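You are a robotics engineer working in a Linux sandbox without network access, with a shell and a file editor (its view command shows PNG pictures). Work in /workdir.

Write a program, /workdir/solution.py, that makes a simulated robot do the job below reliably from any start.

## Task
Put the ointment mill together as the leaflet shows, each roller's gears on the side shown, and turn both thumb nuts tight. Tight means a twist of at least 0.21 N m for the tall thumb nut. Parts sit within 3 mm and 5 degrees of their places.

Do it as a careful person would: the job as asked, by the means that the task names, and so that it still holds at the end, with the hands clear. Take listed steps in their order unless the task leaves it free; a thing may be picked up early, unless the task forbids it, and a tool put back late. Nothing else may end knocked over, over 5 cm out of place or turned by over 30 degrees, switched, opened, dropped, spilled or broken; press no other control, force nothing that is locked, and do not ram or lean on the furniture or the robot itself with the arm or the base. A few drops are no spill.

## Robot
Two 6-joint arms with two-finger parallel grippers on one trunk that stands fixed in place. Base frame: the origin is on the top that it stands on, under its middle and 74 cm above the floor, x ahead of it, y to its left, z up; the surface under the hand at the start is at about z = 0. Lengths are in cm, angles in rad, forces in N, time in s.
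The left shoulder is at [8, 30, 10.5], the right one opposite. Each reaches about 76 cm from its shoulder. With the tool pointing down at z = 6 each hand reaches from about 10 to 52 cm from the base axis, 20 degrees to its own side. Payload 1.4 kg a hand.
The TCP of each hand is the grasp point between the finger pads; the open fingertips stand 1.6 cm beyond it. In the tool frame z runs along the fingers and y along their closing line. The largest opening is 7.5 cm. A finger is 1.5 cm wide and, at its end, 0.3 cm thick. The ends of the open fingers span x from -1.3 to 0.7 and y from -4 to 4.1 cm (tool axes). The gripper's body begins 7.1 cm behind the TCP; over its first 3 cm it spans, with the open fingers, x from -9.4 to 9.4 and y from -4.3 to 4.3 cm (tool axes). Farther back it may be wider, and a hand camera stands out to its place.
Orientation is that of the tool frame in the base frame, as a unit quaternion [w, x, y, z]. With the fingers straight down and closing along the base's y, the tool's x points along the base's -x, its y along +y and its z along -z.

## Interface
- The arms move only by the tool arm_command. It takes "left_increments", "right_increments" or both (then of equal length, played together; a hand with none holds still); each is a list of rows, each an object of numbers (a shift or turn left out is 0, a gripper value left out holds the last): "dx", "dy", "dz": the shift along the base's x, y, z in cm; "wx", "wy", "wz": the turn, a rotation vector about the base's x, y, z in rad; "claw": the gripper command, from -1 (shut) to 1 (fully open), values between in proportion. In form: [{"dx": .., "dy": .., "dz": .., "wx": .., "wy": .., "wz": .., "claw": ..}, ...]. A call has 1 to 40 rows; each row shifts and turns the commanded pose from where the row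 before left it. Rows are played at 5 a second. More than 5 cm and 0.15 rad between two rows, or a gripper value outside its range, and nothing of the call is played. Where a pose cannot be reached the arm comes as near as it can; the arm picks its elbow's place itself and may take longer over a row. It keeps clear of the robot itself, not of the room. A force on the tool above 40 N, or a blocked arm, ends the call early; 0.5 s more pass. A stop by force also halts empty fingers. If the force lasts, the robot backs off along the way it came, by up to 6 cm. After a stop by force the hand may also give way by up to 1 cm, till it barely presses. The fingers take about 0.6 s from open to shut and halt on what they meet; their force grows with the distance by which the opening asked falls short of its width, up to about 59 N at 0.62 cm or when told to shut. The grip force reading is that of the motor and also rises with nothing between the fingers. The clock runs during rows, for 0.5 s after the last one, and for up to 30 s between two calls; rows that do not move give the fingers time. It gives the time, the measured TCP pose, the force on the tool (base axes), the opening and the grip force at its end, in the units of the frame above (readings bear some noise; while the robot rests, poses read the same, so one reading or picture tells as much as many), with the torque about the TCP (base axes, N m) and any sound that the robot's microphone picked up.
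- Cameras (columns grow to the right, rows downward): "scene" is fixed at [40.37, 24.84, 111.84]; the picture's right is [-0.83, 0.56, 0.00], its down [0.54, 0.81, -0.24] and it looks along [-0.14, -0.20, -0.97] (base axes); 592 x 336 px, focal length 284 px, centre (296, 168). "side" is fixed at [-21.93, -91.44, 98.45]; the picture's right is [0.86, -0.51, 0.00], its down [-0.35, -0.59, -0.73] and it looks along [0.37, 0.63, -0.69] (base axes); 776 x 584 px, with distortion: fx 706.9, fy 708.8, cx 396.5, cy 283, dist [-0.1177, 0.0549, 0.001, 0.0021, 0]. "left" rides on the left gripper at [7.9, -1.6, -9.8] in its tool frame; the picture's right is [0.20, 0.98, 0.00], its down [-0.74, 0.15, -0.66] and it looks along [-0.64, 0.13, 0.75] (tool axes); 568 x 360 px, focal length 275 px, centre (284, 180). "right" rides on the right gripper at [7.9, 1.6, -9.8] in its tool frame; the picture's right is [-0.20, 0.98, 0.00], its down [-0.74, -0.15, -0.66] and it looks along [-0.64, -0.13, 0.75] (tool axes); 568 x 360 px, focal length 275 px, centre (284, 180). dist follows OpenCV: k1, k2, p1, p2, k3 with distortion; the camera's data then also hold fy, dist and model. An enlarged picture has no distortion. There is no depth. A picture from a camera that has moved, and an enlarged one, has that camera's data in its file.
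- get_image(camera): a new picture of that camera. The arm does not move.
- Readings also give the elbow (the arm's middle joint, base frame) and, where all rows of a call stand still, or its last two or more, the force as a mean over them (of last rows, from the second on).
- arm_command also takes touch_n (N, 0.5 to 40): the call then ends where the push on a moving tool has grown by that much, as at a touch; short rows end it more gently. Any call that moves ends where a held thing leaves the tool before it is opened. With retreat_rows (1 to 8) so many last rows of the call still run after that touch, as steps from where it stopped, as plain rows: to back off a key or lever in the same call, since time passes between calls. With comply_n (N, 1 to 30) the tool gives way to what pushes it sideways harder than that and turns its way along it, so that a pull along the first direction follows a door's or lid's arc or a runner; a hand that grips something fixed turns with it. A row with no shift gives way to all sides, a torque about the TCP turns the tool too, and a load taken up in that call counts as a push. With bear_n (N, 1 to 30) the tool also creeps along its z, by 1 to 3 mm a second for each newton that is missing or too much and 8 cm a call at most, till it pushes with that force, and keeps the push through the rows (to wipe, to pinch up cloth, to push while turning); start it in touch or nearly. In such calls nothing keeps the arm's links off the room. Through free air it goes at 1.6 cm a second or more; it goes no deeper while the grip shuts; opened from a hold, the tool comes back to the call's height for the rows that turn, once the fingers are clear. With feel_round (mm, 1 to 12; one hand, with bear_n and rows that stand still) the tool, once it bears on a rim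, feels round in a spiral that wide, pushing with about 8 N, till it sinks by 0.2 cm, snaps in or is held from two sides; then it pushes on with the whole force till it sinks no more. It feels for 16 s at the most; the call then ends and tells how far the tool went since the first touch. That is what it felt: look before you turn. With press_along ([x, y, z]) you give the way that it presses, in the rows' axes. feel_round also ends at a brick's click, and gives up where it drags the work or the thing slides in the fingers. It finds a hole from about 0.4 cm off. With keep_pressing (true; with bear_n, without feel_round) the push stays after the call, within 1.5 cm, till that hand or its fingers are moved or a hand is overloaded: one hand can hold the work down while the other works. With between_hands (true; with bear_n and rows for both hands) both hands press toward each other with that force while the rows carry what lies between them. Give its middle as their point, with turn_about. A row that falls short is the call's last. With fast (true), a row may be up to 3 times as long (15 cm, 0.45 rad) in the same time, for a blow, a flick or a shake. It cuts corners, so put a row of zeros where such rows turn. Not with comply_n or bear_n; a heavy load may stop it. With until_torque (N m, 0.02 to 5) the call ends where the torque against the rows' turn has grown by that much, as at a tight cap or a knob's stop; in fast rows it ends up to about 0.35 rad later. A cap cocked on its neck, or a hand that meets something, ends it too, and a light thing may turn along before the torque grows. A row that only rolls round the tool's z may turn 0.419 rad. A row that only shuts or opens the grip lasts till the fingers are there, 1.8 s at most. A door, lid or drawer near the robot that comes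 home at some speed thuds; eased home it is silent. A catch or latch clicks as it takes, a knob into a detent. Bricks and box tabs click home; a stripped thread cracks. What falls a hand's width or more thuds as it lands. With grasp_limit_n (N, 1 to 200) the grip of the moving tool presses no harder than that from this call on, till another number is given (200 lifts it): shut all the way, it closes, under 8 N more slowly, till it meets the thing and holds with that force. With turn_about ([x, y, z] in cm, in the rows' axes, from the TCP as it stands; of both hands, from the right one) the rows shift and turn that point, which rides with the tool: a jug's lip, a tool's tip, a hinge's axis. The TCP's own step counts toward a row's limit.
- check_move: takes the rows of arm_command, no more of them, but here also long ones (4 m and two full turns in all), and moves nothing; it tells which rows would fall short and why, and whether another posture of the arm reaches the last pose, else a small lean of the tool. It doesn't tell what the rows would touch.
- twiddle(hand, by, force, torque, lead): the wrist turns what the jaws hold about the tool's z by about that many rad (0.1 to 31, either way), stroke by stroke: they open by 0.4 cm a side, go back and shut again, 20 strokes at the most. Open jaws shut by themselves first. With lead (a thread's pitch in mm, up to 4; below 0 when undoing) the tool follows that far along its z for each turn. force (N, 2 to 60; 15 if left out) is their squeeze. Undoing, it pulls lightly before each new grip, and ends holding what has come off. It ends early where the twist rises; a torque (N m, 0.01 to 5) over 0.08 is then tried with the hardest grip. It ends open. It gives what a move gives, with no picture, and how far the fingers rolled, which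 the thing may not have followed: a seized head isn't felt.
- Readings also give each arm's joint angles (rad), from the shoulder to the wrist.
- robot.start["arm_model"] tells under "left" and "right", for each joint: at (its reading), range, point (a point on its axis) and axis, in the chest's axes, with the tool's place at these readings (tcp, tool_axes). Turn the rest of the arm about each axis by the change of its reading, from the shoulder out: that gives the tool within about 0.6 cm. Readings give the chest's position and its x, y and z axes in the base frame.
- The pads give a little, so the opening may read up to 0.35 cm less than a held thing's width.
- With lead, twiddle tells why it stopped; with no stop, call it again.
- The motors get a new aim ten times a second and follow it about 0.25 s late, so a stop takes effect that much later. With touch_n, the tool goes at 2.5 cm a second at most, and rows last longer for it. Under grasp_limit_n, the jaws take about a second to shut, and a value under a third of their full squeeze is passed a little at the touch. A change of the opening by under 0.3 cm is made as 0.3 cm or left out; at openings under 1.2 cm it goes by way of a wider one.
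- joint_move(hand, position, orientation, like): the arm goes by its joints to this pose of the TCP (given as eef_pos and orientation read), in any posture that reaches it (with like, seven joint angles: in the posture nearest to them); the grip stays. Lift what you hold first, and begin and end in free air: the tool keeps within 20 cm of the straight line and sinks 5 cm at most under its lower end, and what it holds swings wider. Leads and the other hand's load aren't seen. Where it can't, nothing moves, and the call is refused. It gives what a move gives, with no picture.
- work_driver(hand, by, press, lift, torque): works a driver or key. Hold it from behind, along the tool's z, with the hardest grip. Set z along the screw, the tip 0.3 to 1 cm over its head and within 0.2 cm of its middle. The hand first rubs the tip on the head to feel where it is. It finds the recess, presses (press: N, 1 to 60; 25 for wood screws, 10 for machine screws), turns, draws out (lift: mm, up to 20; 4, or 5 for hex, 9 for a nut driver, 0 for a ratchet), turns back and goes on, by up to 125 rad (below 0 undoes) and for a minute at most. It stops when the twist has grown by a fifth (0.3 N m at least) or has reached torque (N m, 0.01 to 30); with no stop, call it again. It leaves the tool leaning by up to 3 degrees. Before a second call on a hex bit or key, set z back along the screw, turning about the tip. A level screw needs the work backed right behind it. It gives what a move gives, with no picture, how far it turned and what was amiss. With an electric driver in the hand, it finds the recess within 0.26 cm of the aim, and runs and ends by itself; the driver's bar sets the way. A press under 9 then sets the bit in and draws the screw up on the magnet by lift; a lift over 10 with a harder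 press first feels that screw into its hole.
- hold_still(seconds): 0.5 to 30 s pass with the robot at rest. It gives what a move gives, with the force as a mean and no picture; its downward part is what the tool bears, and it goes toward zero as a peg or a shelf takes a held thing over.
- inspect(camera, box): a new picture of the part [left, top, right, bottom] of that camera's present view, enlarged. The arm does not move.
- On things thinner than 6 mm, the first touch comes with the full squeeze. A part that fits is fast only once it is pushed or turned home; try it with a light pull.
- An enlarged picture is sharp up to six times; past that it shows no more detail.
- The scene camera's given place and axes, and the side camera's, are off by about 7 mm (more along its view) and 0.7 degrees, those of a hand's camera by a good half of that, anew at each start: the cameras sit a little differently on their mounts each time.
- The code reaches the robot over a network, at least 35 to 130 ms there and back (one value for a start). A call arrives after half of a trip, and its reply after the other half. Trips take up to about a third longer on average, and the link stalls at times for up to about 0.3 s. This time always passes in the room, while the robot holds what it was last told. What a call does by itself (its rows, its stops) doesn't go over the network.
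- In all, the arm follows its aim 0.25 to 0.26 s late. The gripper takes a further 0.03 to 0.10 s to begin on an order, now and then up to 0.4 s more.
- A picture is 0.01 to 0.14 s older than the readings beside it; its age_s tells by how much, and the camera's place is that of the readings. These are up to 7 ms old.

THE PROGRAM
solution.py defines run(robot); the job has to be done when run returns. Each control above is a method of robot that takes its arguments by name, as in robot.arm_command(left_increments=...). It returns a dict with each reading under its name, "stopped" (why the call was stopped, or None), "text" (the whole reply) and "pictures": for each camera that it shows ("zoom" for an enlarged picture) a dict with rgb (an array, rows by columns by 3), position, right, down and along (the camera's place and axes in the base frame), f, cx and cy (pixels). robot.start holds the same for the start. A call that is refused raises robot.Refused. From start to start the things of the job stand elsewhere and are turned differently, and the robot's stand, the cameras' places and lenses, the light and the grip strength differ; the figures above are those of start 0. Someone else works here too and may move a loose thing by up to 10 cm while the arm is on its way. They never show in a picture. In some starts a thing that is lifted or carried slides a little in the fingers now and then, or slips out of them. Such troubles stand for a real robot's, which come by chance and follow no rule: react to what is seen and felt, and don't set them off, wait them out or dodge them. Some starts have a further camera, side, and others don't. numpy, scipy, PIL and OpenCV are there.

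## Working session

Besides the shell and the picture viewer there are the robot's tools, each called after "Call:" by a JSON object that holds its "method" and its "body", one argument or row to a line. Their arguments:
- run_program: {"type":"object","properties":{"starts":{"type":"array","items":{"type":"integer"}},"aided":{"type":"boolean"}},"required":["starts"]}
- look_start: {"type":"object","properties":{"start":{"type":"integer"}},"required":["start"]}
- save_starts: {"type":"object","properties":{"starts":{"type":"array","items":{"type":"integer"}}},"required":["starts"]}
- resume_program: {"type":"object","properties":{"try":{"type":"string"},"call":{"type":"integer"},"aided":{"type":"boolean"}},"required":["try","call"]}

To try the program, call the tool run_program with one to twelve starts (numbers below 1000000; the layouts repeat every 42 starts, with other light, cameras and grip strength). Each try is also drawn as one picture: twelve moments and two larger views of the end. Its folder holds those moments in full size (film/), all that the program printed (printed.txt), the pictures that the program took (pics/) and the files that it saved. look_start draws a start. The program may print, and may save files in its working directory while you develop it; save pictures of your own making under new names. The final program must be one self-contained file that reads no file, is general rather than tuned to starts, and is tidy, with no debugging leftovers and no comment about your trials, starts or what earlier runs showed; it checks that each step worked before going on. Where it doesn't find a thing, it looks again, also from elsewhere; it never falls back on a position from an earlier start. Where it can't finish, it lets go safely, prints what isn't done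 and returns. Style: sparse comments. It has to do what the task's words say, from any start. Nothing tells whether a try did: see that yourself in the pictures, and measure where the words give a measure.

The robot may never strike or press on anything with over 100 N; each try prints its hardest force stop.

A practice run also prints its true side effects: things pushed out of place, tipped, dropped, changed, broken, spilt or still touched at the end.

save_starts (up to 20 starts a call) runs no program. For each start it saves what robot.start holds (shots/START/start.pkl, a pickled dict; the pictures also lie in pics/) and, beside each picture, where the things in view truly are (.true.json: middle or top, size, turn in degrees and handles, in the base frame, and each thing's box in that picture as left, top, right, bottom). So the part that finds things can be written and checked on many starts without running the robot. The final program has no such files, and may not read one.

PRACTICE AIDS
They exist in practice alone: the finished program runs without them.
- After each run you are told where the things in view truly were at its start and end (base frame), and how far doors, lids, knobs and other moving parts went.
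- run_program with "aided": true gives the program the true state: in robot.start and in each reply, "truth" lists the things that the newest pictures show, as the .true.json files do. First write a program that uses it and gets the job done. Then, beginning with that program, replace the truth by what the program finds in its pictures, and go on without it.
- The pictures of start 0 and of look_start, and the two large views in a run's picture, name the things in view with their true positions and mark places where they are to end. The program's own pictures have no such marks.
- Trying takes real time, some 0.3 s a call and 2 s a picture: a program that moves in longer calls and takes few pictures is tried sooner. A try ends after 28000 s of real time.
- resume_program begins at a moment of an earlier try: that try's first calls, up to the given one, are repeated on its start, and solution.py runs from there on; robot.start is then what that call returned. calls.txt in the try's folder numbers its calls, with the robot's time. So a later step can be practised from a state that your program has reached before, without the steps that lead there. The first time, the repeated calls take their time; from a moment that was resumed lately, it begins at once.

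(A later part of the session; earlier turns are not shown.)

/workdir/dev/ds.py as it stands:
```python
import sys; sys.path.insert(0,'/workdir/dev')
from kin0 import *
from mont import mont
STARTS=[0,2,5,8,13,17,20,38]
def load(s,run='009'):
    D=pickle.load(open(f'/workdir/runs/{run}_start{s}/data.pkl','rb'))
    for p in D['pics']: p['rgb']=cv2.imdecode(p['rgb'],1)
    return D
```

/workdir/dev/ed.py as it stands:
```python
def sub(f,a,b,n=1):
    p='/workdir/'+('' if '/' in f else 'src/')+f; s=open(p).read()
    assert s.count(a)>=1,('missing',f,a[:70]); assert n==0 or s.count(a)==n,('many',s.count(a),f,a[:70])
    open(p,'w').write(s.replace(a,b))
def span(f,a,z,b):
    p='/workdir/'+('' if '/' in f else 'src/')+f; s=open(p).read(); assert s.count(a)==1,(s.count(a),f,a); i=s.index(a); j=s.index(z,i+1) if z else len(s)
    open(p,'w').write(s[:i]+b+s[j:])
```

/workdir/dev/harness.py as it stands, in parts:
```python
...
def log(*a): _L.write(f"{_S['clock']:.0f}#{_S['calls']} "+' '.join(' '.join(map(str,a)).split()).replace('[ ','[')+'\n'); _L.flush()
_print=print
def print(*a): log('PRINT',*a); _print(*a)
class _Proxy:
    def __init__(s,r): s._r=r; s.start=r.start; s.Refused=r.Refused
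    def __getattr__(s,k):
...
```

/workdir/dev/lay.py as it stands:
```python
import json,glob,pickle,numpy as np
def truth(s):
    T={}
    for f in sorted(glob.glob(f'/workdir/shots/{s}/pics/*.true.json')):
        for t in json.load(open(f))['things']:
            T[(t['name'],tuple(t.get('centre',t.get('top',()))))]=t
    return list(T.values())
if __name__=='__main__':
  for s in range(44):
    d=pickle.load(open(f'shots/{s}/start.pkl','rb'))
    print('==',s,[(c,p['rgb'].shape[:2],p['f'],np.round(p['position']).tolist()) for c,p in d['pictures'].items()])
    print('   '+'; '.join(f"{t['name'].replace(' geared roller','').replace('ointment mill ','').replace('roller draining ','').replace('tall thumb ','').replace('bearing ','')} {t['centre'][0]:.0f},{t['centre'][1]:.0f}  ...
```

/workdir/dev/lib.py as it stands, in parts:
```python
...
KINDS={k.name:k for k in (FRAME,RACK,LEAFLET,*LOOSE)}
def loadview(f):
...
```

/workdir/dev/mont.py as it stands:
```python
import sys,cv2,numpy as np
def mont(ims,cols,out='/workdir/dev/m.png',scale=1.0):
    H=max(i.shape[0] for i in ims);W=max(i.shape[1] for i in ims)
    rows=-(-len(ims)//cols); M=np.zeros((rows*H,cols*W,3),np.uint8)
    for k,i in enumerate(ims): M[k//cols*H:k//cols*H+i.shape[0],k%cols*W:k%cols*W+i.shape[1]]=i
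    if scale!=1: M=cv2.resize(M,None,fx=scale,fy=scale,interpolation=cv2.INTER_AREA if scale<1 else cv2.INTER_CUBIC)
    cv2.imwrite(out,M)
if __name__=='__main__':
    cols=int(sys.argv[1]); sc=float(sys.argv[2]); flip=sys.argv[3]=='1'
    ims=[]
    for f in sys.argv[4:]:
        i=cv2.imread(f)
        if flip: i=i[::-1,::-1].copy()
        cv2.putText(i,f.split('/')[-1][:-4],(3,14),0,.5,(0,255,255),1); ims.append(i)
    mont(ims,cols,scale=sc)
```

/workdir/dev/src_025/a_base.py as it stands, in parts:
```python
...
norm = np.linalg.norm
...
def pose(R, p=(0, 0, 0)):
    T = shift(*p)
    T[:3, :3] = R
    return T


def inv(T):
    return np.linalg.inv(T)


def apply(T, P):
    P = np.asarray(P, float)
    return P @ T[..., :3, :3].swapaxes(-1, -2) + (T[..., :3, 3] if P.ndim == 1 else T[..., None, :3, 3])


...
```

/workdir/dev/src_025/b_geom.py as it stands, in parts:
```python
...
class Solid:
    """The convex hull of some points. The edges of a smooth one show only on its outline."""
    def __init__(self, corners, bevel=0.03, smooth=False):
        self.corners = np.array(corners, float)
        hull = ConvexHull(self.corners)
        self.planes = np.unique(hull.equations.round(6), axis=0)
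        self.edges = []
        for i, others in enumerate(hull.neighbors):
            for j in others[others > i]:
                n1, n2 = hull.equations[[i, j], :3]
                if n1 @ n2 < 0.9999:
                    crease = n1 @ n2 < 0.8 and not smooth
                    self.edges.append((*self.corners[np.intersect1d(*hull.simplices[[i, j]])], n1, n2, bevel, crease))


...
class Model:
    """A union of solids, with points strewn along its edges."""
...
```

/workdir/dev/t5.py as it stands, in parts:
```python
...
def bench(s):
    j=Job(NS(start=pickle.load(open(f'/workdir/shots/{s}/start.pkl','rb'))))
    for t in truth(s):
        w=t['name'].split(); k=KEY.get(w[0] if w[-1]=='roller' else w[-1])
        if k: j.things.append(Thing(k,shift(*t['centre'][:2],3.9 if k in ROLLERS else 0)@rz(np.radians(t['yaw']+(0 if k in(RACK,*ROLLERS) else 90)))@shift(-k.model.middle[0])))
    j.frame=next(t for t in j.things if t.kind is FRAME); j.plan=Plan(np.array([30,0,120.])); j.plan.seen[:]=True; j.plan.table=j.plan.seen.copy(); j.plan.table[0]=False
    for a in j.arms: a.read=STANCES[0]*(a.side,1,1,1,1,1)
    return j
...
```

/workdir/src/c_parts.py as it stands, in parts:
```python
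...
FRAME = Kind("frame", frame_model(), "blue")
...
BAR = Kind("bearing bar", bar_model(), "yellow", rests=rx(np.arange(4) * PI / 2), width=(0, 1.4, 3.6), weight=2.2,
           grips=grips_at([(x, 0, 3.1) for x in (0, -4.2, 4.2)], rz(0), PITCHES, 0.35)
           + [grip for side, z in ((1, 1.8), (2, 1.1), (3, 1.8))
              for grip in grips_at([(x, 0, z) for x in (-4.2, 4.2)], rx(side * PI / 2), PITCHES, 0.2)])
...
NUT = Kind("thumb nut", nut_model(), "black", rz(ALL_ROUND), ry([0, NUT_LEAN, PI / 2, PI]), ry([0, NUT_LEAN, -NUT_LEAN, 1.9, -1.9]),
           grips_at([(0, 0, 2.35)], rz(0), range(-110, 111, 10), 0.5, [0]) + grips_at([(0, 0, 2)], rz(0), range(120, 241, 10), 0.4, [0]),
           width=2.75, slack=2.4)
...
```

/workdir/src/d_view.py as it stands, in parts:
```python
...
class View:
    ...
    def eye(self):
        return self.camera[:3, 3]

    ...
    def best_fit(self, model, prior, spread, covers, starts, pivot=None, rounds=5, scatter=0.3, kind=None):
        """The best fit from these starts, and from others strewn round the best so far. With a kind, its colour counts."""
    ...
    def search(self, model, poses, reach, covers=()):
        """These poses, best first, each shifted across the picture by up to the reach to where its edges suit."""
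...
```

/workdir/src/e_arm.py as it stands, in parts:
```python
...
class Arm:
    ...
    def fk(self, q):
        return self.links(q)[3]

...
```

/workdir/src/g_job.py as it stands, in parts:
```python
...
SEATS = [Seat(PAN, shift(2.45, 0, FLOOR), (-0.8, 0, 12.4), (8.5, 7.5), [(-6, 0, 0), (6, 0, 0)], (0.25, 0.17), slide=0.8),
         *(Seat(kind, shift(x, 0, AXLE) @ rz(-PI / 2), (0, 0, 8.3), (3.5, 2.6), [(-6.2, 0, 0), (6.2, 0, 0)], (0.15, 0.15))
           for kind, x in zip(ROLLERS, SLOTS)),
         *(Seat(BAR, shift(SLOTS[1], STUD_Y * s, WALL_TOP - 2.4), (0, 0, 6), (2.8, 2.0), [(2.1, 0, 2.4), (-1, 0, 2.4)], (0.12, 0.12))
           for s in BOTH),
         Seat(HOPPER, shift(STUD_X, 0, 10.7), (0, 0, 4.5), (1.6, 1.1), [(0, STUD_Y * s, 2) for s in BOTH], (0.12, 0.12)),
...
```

View /workdir/dev/m.png

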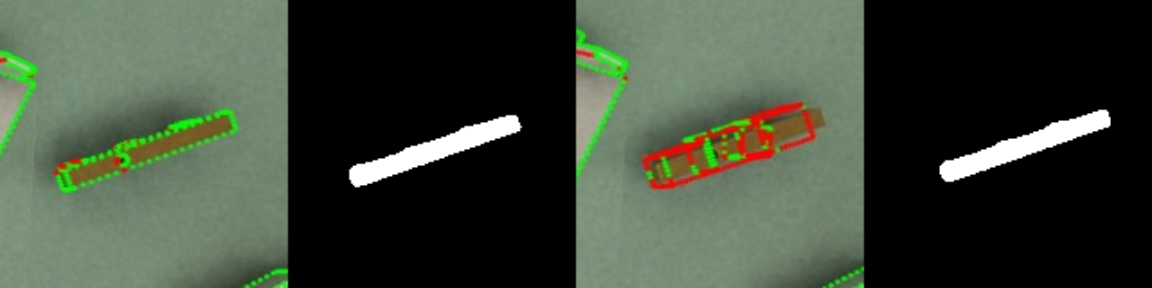

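```bash
cd /workdir; cat > fl <<'E'
#!/bin/bash
sed 's/mine-true.*//; s/err.*] w/w/; s/#[0-9]* / /' | awk '/fit v/{k=$3 $4; if(k==p){next}; p=k;print;next}{p="";print}'
E
chmod +x fl; W=110 ./lg 27 150 "^13[3-9][0-9]#" "grips|FRAMEFIT|route" | ./fl | head -14; echo;  W=110 ./lg 27 152 "CHECKPOINT 3" "grips|FRAMEFIT|route|follow|claw|identify" | ./fl | head -13; echo; W=100 ./lg 27 154 "^7[0-9][0-9]#" "grips|FRAMEFIT|route|follow|claw|identify|fit v|trim" | ./fl | head -22
```

```text
1332 follow l 19 [34.7 9.9 17.3] w 2.62
1334 claw (5.15,) 5.11 [-0.01 -0.02 0.02]
1340 follow l 22 [34.2 9.1 17.7] w 5.11
1341 fit v145 thumb nut q87 n74 p84 [0.08 0.02 0.19] [0 0 0]
1342 trim {} [0.06 -0.13 0.77] -> [0.06 0.16 0.08] 1
1344 claw (0,) 2.63 [0.01 -0.19 0.01]
1345 TWIST False 1 0.05 z 13.70 TRUE [4.6 -6.2 15.3] yaw -8 til
1350 follow l 19 [34.9 9.9 17.5] w 2.63
1351 claw (5.15,) 5.14 [-0.11 0.05 -0.03]
1357 follow l 22 [34.2 9.1 17.8] w 5.14
1358 fit v146 thumb nut q32 n74 p1 [-0.01 -0.07 -0.02] [0 0 0]
1361 trim {} [0.13 -0.12 0.9 ] -> [-0.11 -0.06 -0.07] 2
1362 claw (0,) 0.0 [0.01 0.01 -0.01]
1362 TROUBLE the fingers missed the thumb nut

384 CHECKPOINT 3 cpu 61
384 MOVE green roller left grip [-0.2 0. 0.9] [0.17 0. -0.98] from [29.3 -1.2 3.9] tilt 8 to [27.9 -15.8 8
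394 fit v52 green roller q70 n138 p60 [0.59 0.15 -0.18] [-1 4 -42]
399 fit v53 green roller q66 n136 p56 [0. 0.05 0.04] [-1 5 2]
404 fit v54 green roller q65 n144 p29 [0.18 0.03 -0.19] [2 -10 0]
404 TROUBLE the green roller is not where it was seen
419 MOVE green roller left grip [-0.2 0. 0.9] [0.26 0. -0.97] from [29.3 -1.2 3.9] tilt 8 to [27.9 -15.8 8
442 fit v56 green roller q69 n140 p50 [0.64 0.19 -0.2 ] [1 -12 -43]
448 fit v57 green roller q69 n137 p47 [0.08 0.08 -0. ] [0 -5 3]
453 fit v58 green roller q66 n140 p5 [0.08 -0.04 0.01] [1 -3 5]
453 TROUBLE the green roller is not where it was seen
468 MOVE green roller left grip [-0.3 0. 0.8] [0.34 -0. -0.94] from [29.3 -1.2 3.9] tilt 15 to [27.9 -15.8
491 fit v60 green roller q73 n132 p49 [0.65 0.2 -0.13] [2 -8 -38]

700 load [2.5 -6.12 12.02] TRUE [2.8 -5.8 13.8] yaw -90 tilt 2 
702 dip -0.56 [-0.09 -0.07 0.58]
703 load [2.73 -6.16 12.45] TRUE [2.7 -5.8 14.3] yaw -90 tilt 2 
707 load [2.07 -6.72 12.67] TRUE [2.4 -6.1 14.3] yaw -92 tilt 2 
710 load [2.59 -6.37 12.6 ] TRUE [2.7 -5.9 14.3] yaw -91 tilt 2 
713 load [2.38 -6.58 12.7 ] TRUE [2.5 -6. 14.3] yaw -91 tilt 2 
715 dip 1.5 [0.04 0.12 -0.6 ]
716 load [2.38 -6.57 12.22] TRUE [2.6 -6. 13.8] yaw -91 tilt 2 
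725 jiggle [0.02 0.7 ] [0.07 0.07 0.02] [-4 0 0 -5 9 -1]
726 load [2.46 -6.53 12.14] TRUE [2.7 -6. 13.8] yaw -91 tilt 3 
736 jiggle [0.02 1.1 ] [0.32 0.14 -0.03] [2 0 0 -3 2 -2]
736 load [2.91 -6.35 12.12] TRUE [3.1 -5.8 13.8] yaw -91 tilt 2 
739 dip -0.47 [-0.01 0.01 0.15]
740 load [2.94 -6.3 12.15] TRUE [3.1 -5.9 13.8] yaw -91 tilt 2 
744 load [2.56 -6.11 12.63] TRUE [2.6 -5.8 14.3] yaw -92 tilt 4 
746 dip 1.49 [0.06 0.11 -0.62]
747 load [2.54 -6.06 12. ] TRUE [2.7 -5.7 13.7] yaw -92 tilt 3 
756 jiggle [0.02 0.7 ] [0.09 -0.08 0.03] [-9 0 0 -4 15 30]
757 load [2.59 -6.12 12.03] TRUE [2.7 -5.8 13.8] yaw -91 tilt 4 
766 jiggle [0.02 1.1 ] [0.16 0.02 -0. ] [1 0 0 -3 -1 4]
767 load [2.76 -6.07 11.99] TRUE [2.9 -5.7 13.8] yaw -90 tilt 3 
770 dip -0.6 [-0.05 -0.03 0.39]
```

```bash
cd /workdir; grep -E "^(713|716|747)#.* fit v" runs/027_start154/log.txt | cut -c1-90; n=$(grep -E "^713#.* fit v" runs/027_start154/log.txt | head -1 | awk '{printf "%03d", substr($3,2)}'); python3 dev/mont.py 2 0.7 0 runs/027_start154/v$n.jpg runs/027_start152/v058.jpg;  grep -E "TWIST|CHECK thumb" runs/027_start150/log.txt | awk '$1+0>1200 && $1+0<1400' | cut -c1-90; awk '$1+0>1285 && $1+0<1335' runs/027_start150/log.txt | grep -E "load|dip|jiggle" | ./fl | cut -c1-100
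```

```text
713#361 fit v97 frame q79 n94 [0.03 0.08 -0.08] [3 1 -6]
713#361 fit v97 bearing bar q84 n39 p67 [-0. -0. 0.] [-1 0 0]
713#361 fit v97 bearing bar q85 n39 p82 [-0.02 -0.01 0.03] [-8 3 0]
716#364 fit v98 frame q80 n129 [-0.02 0.02 -0.14] [1 -3 3]
716#364 fit v98 bearing bar q82 n39 p70 [0.01 -0. -0. ] [0 -6 0]
716#364 fit v98 bearing bar q83 n39 p70 [0.03 -0. -0.03] [1 -9 0]
747#380 fit v103 frame q73 n40 [-0.05 0.09 -0.06] [-1 1 -1]
747#380 fit v103 bearing bar q83 n39 p70 [0.01 -0.01 0. ] [0 -4 -1]
747#380 fit v103 bearing bar q83 n39 p69 [0. -0.01 0.01] [0 -4 -1]
1294#616 CHECK thumb nut True looks 1 TRUE [4.6 -6.3 15.2] yaw -72 tilt 0 mine-true [0.2 0
1310#627 TWIST False 1 0.09 z 13.70 TRUE [4.6 -6.2 15.3] yaw -76 ti
1327#635 TWIST False 1 0.05 z 13.70 TRUE [4.6 -6.2 15.3] yaw 138 ti
1345#643 TWIST False 1 0.05 z 13.70 TRUE [4.6 -6.2 15.3] yaw -8 til
1287 jiggle [0.02 1.1 ] [0.01 0.02 -0.01] [-5 0 0 27 8 3]
1288 load [4.95 -6.46 13.84] TRUE [4.6 -6.3 15.2] yaw -72 tilt 0 
```

View /workdir/dev/m.png

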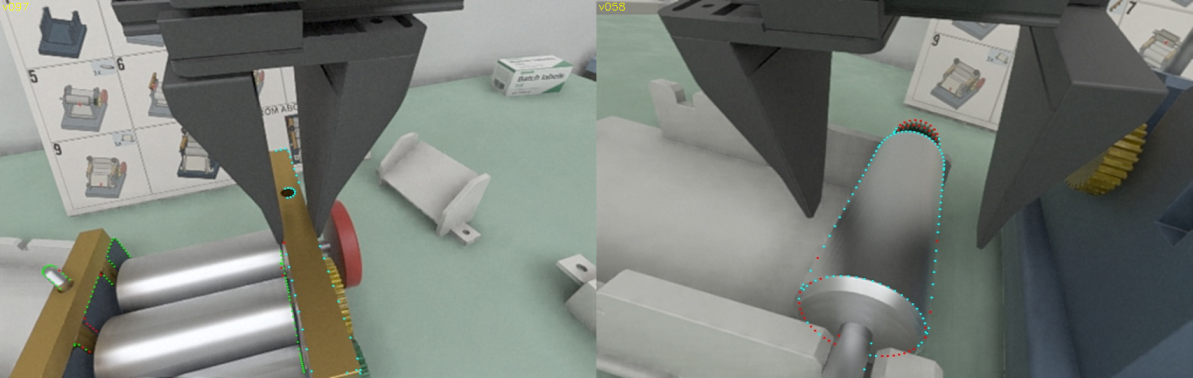

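```bash
cd /workdir; grep -n "def hides" -A14 src/b_geom.py; cat > dev/a10.py <<'E'
exec(open('/workdir/dev/t5.py').read().split("if __name__")[0])
j=bench(0)
for d in sorted(glob.glob('/workdir/runs/027*')):
    W=pickle.load(open(d+'/wr.pkl','rb')); out=collections.defaultdict(list)
    for p,w in zip(W,W[1:]):
        if p['who']=='withstands' and w['who']=='follow' and abs(w['after']-w['before'])[5]>.8 and w['t']-p['t']<6.2:
            a=j.arms[w['arm']=='right']; A,B=(apply(a.fk(w[k]),(0,0,1)) for k in('before','after')); out[w['arm'][0],round(A[1]/6)].append(B[2]-A[2])
    print(d[-3:],[(k[0],np.round(v[:4],1).tolist()) for k,v in out.items() if len(v)>3])
E
python3 dev/a10.py
```

```text
93:    def hides(self, eye, P, grow=0.0):
94-        """Which of the points it covers, seen from the eye."""
95-        length = norm(eye - P, axis=1, keepdims=True)
96-        ray = (eye - P) / length
97-        hidden = np.zeros(len(P), bool)
98-        near = np.flatnonzero(norm(np.cross(ray, self.middle - P), axis=1) < self.radius + grow)
99-        rate = np.float32(ray[near]) @ self.normals
100-        rate[rate == 0] = 1e-9
101-        t = (np.float32(grow - 0.004) - self.offsets - np.float32(P[near]) @ self.normals) / rate
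102-        enter = np.maximum.reduceat(np.where(rate < 0, t, -np.inf), self.first, axis=1)
103-        leave = np.minimum.reduceat(np.where(rate > 0, t, np.inf), self.first, axis=1)
104-        hidden[near] = (np.maximum(enter, 0.12) < np.minimum(leave, length[near])).any(1)
105-        return hidden
106-
107-    def outline(self, eye, every=1):
145 [('l', [-0.1, -0.1, -0.1, -0.1]), ('r', [-0.5, -0.5, -0.5, -0.5])]
146 [('l', [-0.2, -0.3, -0.3, -0.3]), ('l', [-0.2, -0.2, -0.2, -0.2])]
147 [('l', [-0.4, -0.4, -0.4, -0.4]), ('l', [-0.4, -0.4, -0.4, -0.4])]
148 [('l', [-0.4, -0.4, -0.4, -0.4]), ('l', [-0.4, -0.3, -0.4, -0.3])]
149 [('l', [-0.1, -0.1, -0.1, -0.1]), ('r', [-0.4, -0.3, -0.3, -0.4])]
150 [('l', [-0.5, -0.4, -0.4, -0.4]), ('l', [-0.1, -0.1, 0.1, -0.5])]
151 [('l', [0.2, 0.2, 0.1, 0.2]), ('l', [0.2, 0.2, 0.2, 0.1])]
152 []
153 [('l', [-0.2, -0.2, -0.2, -0.2]), ('l', [-0.3, -0.3, -0.2, -0.2])]
154 [('l', [0.6, 0.6, 0.7, 0.6]), ('r', [0.3, 0.3, 0.3, 0.3])]
155 [('r', [-0.3, -0.3, -0.3, -0.3]), ('r', [-0.4, -0.4, -0.4, -0.4])]
156 [('l', [0.0, -0.0, 0.0, 0.0]), ('l', [0.1, 0.0, 0.0, 0.0])]
```

```bash
cd /workdir; cat > dev/a10.py <<'E'
import glob,re,numpy as np
for d in sorted(glob.glob('/workdir/runs/027*')):
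    L=open(d+'/log.txt').read().splitlines(); out=[]
    for p,l in zip(L,L[1:]):
        if 'CHECK thumb' in l: out.append([])
        m=re.search(r'follow (\w) (\d+) .*err \[(.*?)\] \[(.*?)\]',l); t=re.search(r'TRUE \[\S+ +\S+ +(\S+?) ?\]',p)
        if 'TWIST' in p and m and t: out[-1].append((int(m[2]),*map(float,m[3].split()),float(t[1])))
    print(d[-3:],*[f"n{o[0][0]} err{np.mean(o[:4],0)[1:4].round(1)} z{[round(x[4]-14.6,1) for x in o[:7]]} of {len(o)} |".replace('0.','.').replace(',','') for o in out if o])
E
python3 dev/a10.py;  awk '$1+0>1325 && $1+0<1352' runs/027_start150/log.txt | grep follow | cut -c1-120
```

```text
145 n17 err[ .   .1 -.1] z[.7 .6 .6 .5 .5 .5 .4] of 16 | n19 err[-.2 -.2  .1] z[.6 .6 .6 .5 .5 .4 .4] of 16 |
146 n19 err[-.7  .6 -.1] z[.6 .6 .6 .5 .5 .4 .4] of 15 | n17 err[ .1  .2 -. ] z[.6 .6 .6 .5 .5 .5 .4] of 17 |
147 n19 err[-.  -.  -.1] z[.6 .6 .6 .5 .5 .4 .4] of 15 | n17 err[-.   .1 -.1] z[.6 .6 .6 .5 .5 .5 .4] of 17 |
148 n18 err[ .   .  -.1] z[.6 .6 .6 .5 .5 .5 .4] of 16 | n16 err[ .1  .1 -.1] z[.6 .6 .6 .5 .5 .5 .4] of 17 |
149 n18 err[-.   .1 -.1] z[.6 .6 .6 .5 .5 .5 .4] of 17 | n19 err[-.1 -.1 -. ] z[.6 .6 .6 .5 .5 .4 .4] of 15 |
150 n20 err[ .1 -.1 -.1] z[.6 .6 .6 .5 .5 .4 .4] of 15 | n19 err[.2 .1 .3] z[.7 .7 .7] of 3 | n20 err[-.   .1 -.1] z[.6 .6 .6 .5 .5 .4 .4] of 15 |
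151 n18 err[-.1 -.  -.1] z[.6 .6 .6 .5 .5 .5 .4] of 16 | n18 err[ .   .  -.1] z[.7 .6 .6 .5 .5 .5 .4] of 17 |
152
153 n19 err[-.2 -.1 -.1] z[.6 .6 .6 .5 .5 .4 .4] of 15 | n18 err[ .  -.2 -.1] z[.6 .6 .6 .5 .5 .5 .4] of 16 |
154 n17 err[ .1 -.  -.1] z[.6 .6 .6 .5 .5 .5 .4] of 16 | n18 err[-.  -.1  . ] z[.6 .6 .6 .5 .5 .5 .4] of 16 |
155 n20 err[ .1 -.2 -. ] z[.6 .6 .6 .5 .5 .4 .4] of 15 | n20 err[ .  -.2 -. ] z[.6 .6 .6 .5 .5 .4 .4] of 16 |
156 n18 err[-.  -.1 -.1] z[.6 .6 .6 .5 .5 .5 .4] of 17 | n17 err[-.1 -.1 -.1] z[.6 .6 .6 .5 .5 .5 .4] of 17 |
1332#636 follow l 19 [34.7 9.9 17.3] err [0.12 0.08 0.23] [4 -2 -7 3 0 3] w 2.62
1340#638 follow l 22 [34.2 9.1 17.7] err [0.08 -0.08 0.59] [4 -18 -1 -13 -11 -19] w 5.11
1350#644 follow l 19 [34.9 9.9 17.5] err [0.32 0.12 0.44] [6 0 -17 4 2 2] w 2.63
```

```bash
cd /workdir/dev; cat > e1.py <<'E'
exec(open('ed.py').read())
sub('b_geom.py','''        self.corners = np.array(corners, float)
''','''        self.corners, self.style = np.array(corners, float), (bevel, smooth)
''')
s=open('../src/b_geom.py').read().rstrip('\n')+'''


def joined(parts):
    """One model of several, each with its pose."""
    return Model([Solid(apply(T, solid.corners), *solid.style) for model, T in parts for solid in model.solids])


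'''
open('../src/b_geom.py','w').write(s)
E
python3 e1.py; cd ..; cat > dev/t25.py <<'E'
exec(open('/workdir/dev/lib.py').read())
@functools.lru_cache(None)
def mill(idx): return joined([(FRAME.model,np.eye(4))]+[(SEATS[i].kind.model,SEATS[i].T) for i in idx])
def key(kind): return {'red roller':'red g','yellow roller':'yellow','green roller':'green'}.get(kind.name,kind.name)
out=[]
for d in sorted(glob.glob(f'/workdir/runs/{sys.argv[1]}')):
  cnt=collections.Counter()
  for f in sorted(glob.glob(d+'/v*.pkl')):
    D=pickle.load(open(f,'rb'))
    if D['load'] not in('bearing bar','hopper','thumb nut','chute') or D['fits'][0]['name']!='frame' or len(D['fits'])<3: continue
    v=loadview(f); a,s,_=v.d['fits'][:3]; K=KINDS[D['load']]; F=a['prior']; L=s['T']
    fr=[u for u in D['truth'] if 'frame' in u['name']]; tr=[u for u in D['truth'] if key(K) in u['name']]
    if not fr or not tr: continue
    c=apply(inv(F)@L,K.model.middle); u=min(tr,key=lambda u:norm(apply(L,K.model.middle)-u['centre'])); true=np.array(u['centre'])-np.array(fr[0]['centre'])*(1,1,0)
    tag=(K.name,c[1]>0 if K in(BAR,NUT) else 0); cnt[tag]+=1
    if cnt[tag] not in(1,3,5): continue
    on={}
    for k,(m,X,g) in enumerate(a['covers']):
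        for i,S in enumerate(SEATS[:7]):
            if S.kind.model is m and g==0 and norm((inv(F)@X-S.T)[:3,3])<.5: on[i]=k
    row=dict(f=f,tag=tag,raw=c-true,res=[])
    for use in ((),(4,5,6),(1,2,3,4,5,6)):
        idx=tuple(i for i in use if i in on); M=mill(idx); cov=[x for k,x in enumerate(a['covers']) if k not in [on[i] for i in idx]]
        t0=time.time(); m=v.best_fit(M,F,[.4]*3+[.012]*3,cov,[F]+v.search(M,[F],1,cov)*bool(use)); row['res'].append((m.share,m.count,*(apply(inv(m.T)@L,K.model.middle)-true),time.time()-t0))
    out.append(row)
pickle.dump(out,open(f'/workdir/dev/anc_{sys.argv[1][:3]}.pkl','wb')); print(len(out))
E
(timeout 570 python3 dev/t25.py '025*' & timeout 570 python3 dev/t25.py '027*'; wait)
cat > dev/t26.py <<'E'
import pickle,numpy as np,glob
np.set_printoptions(precision=2,suppress=True)
R=sum((pickle.load(open(f,'rb')) for f in glob.glob('/workdir/dev/anc_*.pkl')),[])
for tag in sorted({r['tag'] for r in R}):
    X=np.array([r['res'] for r in R if r['tag']==tag]); raw=np.array([r['raw'] for r in R if r['tag']==tag]); print(tag[0],int(tag[1]),len(X),'raw sd',raw.std(0))
    for k in range(X.shape[1]): x=X[:,k]; print('   ',k,'share',np.percentile(x[:,0],[5,50]),'n',np.percentile(x[:,1],[5,50]).round(),'mean',x[:,2:5].mean(0),'sd',x[:,2:5].std(0),'max',abs(x[:,2:4]-x[:,2:4].mean(0)).max(0),'t',x[:,5].mean().round(1))
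E
python3 dev/t26.py
```

```text
182
191
bearing bar 0 63 raw sd [0.1  0.12 0.16]
    0 share [0.69 0.76] n [ 62. 132.] mean [-0.   -0.04  0.03] sd [0.09 0.14 0.13] max [0.27 0.47] t 0.4
    1 share [0.74 0.79] n [137. 194.] mean [ 0.02 -0.    0.02] sd [0.07 0.06 0.12] max [0.18 0.23] t 0.5
    2 share [0.7  0.75] n [277. 354.] mean [0.03 0.01 0.04] sd [0.09 0.06 0.13] max [0.32 0.17] t 1.4
bearing bar 1 67 raw sd [0.1  0.1  0.16]
    0 share [0.74 0.81] n [115. 206.] mean [ 0.01 -0.01  0.02] sd [0.07 0.04 0.13] max [0.21 0.09] t 0.4
    1 share [0.75 0.81] n [114. 205.] mean [ 0.01 -0.01  0.02] sd [0.08 0.04 0.13] max [0.21 0.09] t 0.4
    2 share [0.68 0.75] n [215. 411.] mean [ 0.02 -0.01  0.04] sd [0.09 0.07 0.13] max [0.25 0.18] t 1.3
chute 0 58 raw sd [0.1  0.11 0.2 ]
    0 share [0.69 0.81] n [33. 69.] mean [ 0.03 -0.01  0.1 ] sd [0.07 0.08 0.16] max [0.41 0.33] t 0.4
    1 share [0.67 0.78] n [ 78. 230.] mean [0.03 0.01 0.1 ] sd [0.05 0.04 0.13] max [0.19 0.15] t 1.1
    2 share [0.66 0.77] n [145. 274.] mean [0.05 0.01 0.08] sd [0.07 0.05 0.14] max [0.22 0.16] t 1.7
hopper 0 64 raw sd [0.08 0.09 0.11]
    0 share [0.73 0.8 ] n [38. 72.] mean [-0.01 -0.04  0.01] sd [0.06 0.08 0.09] max [0.21 0.33] t 0.4
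    1 share [0.74 0.82] n [ 90. 134.] mean [-0.01 -0.01  0.  ] sd [0.05 0.06 0.1 ] max [0.2 0.2] t 0.9
    2 share [0.75 0.81] n [154. 212.] mean [-0.02 -0.03  0.02] sd [0.05 0.07 0.1 ] max [0.19 0.29] t 1.6
thumb nut 0 60 raw sd [0.14 0.2  0.18]
    0 share [0.39 0.62] n [13. 19.] mean [ 0.12 -0.15  0.09] sd [0.19 0.27 0.23] max [0.57 0.8 ] t 0.3
    1 share [0.74 0.8 ] n [138. 212.] mean [ 0.09 -0.09 -0.09] sd [0.07 0.11 0.06] max [0.17 0.33] t 1.1
    2 share [0.69 0.77] n [157. 254.] mean [ 0.08 -0.08 -0.08] sd [0.09 0.12 0.08] max [0.22 0.34] t 1.7
thumb nut 1 61 raw sd [0.11 0.1  0.11]
    0 share [0.68 0.74] n [ 53. 113.] mean [ 0.03 -0.03  0.05] sd [0.09 0.07 0.12] max [0.25 0.21] t 0.5
    1 share [0.69 0.76] n [361. 437.] mean [ 0.01 -0.03 -0.03] sd [0.08 0.08 0.1 ] max [0.18 0.18] t 1.2
    2 share [0.67 0.73] n [453. 576.] mean [-0.   -0.03 -0.01] sd [0.09 0.09 0.1 ] max [0.2 0.2] t 1.9
```

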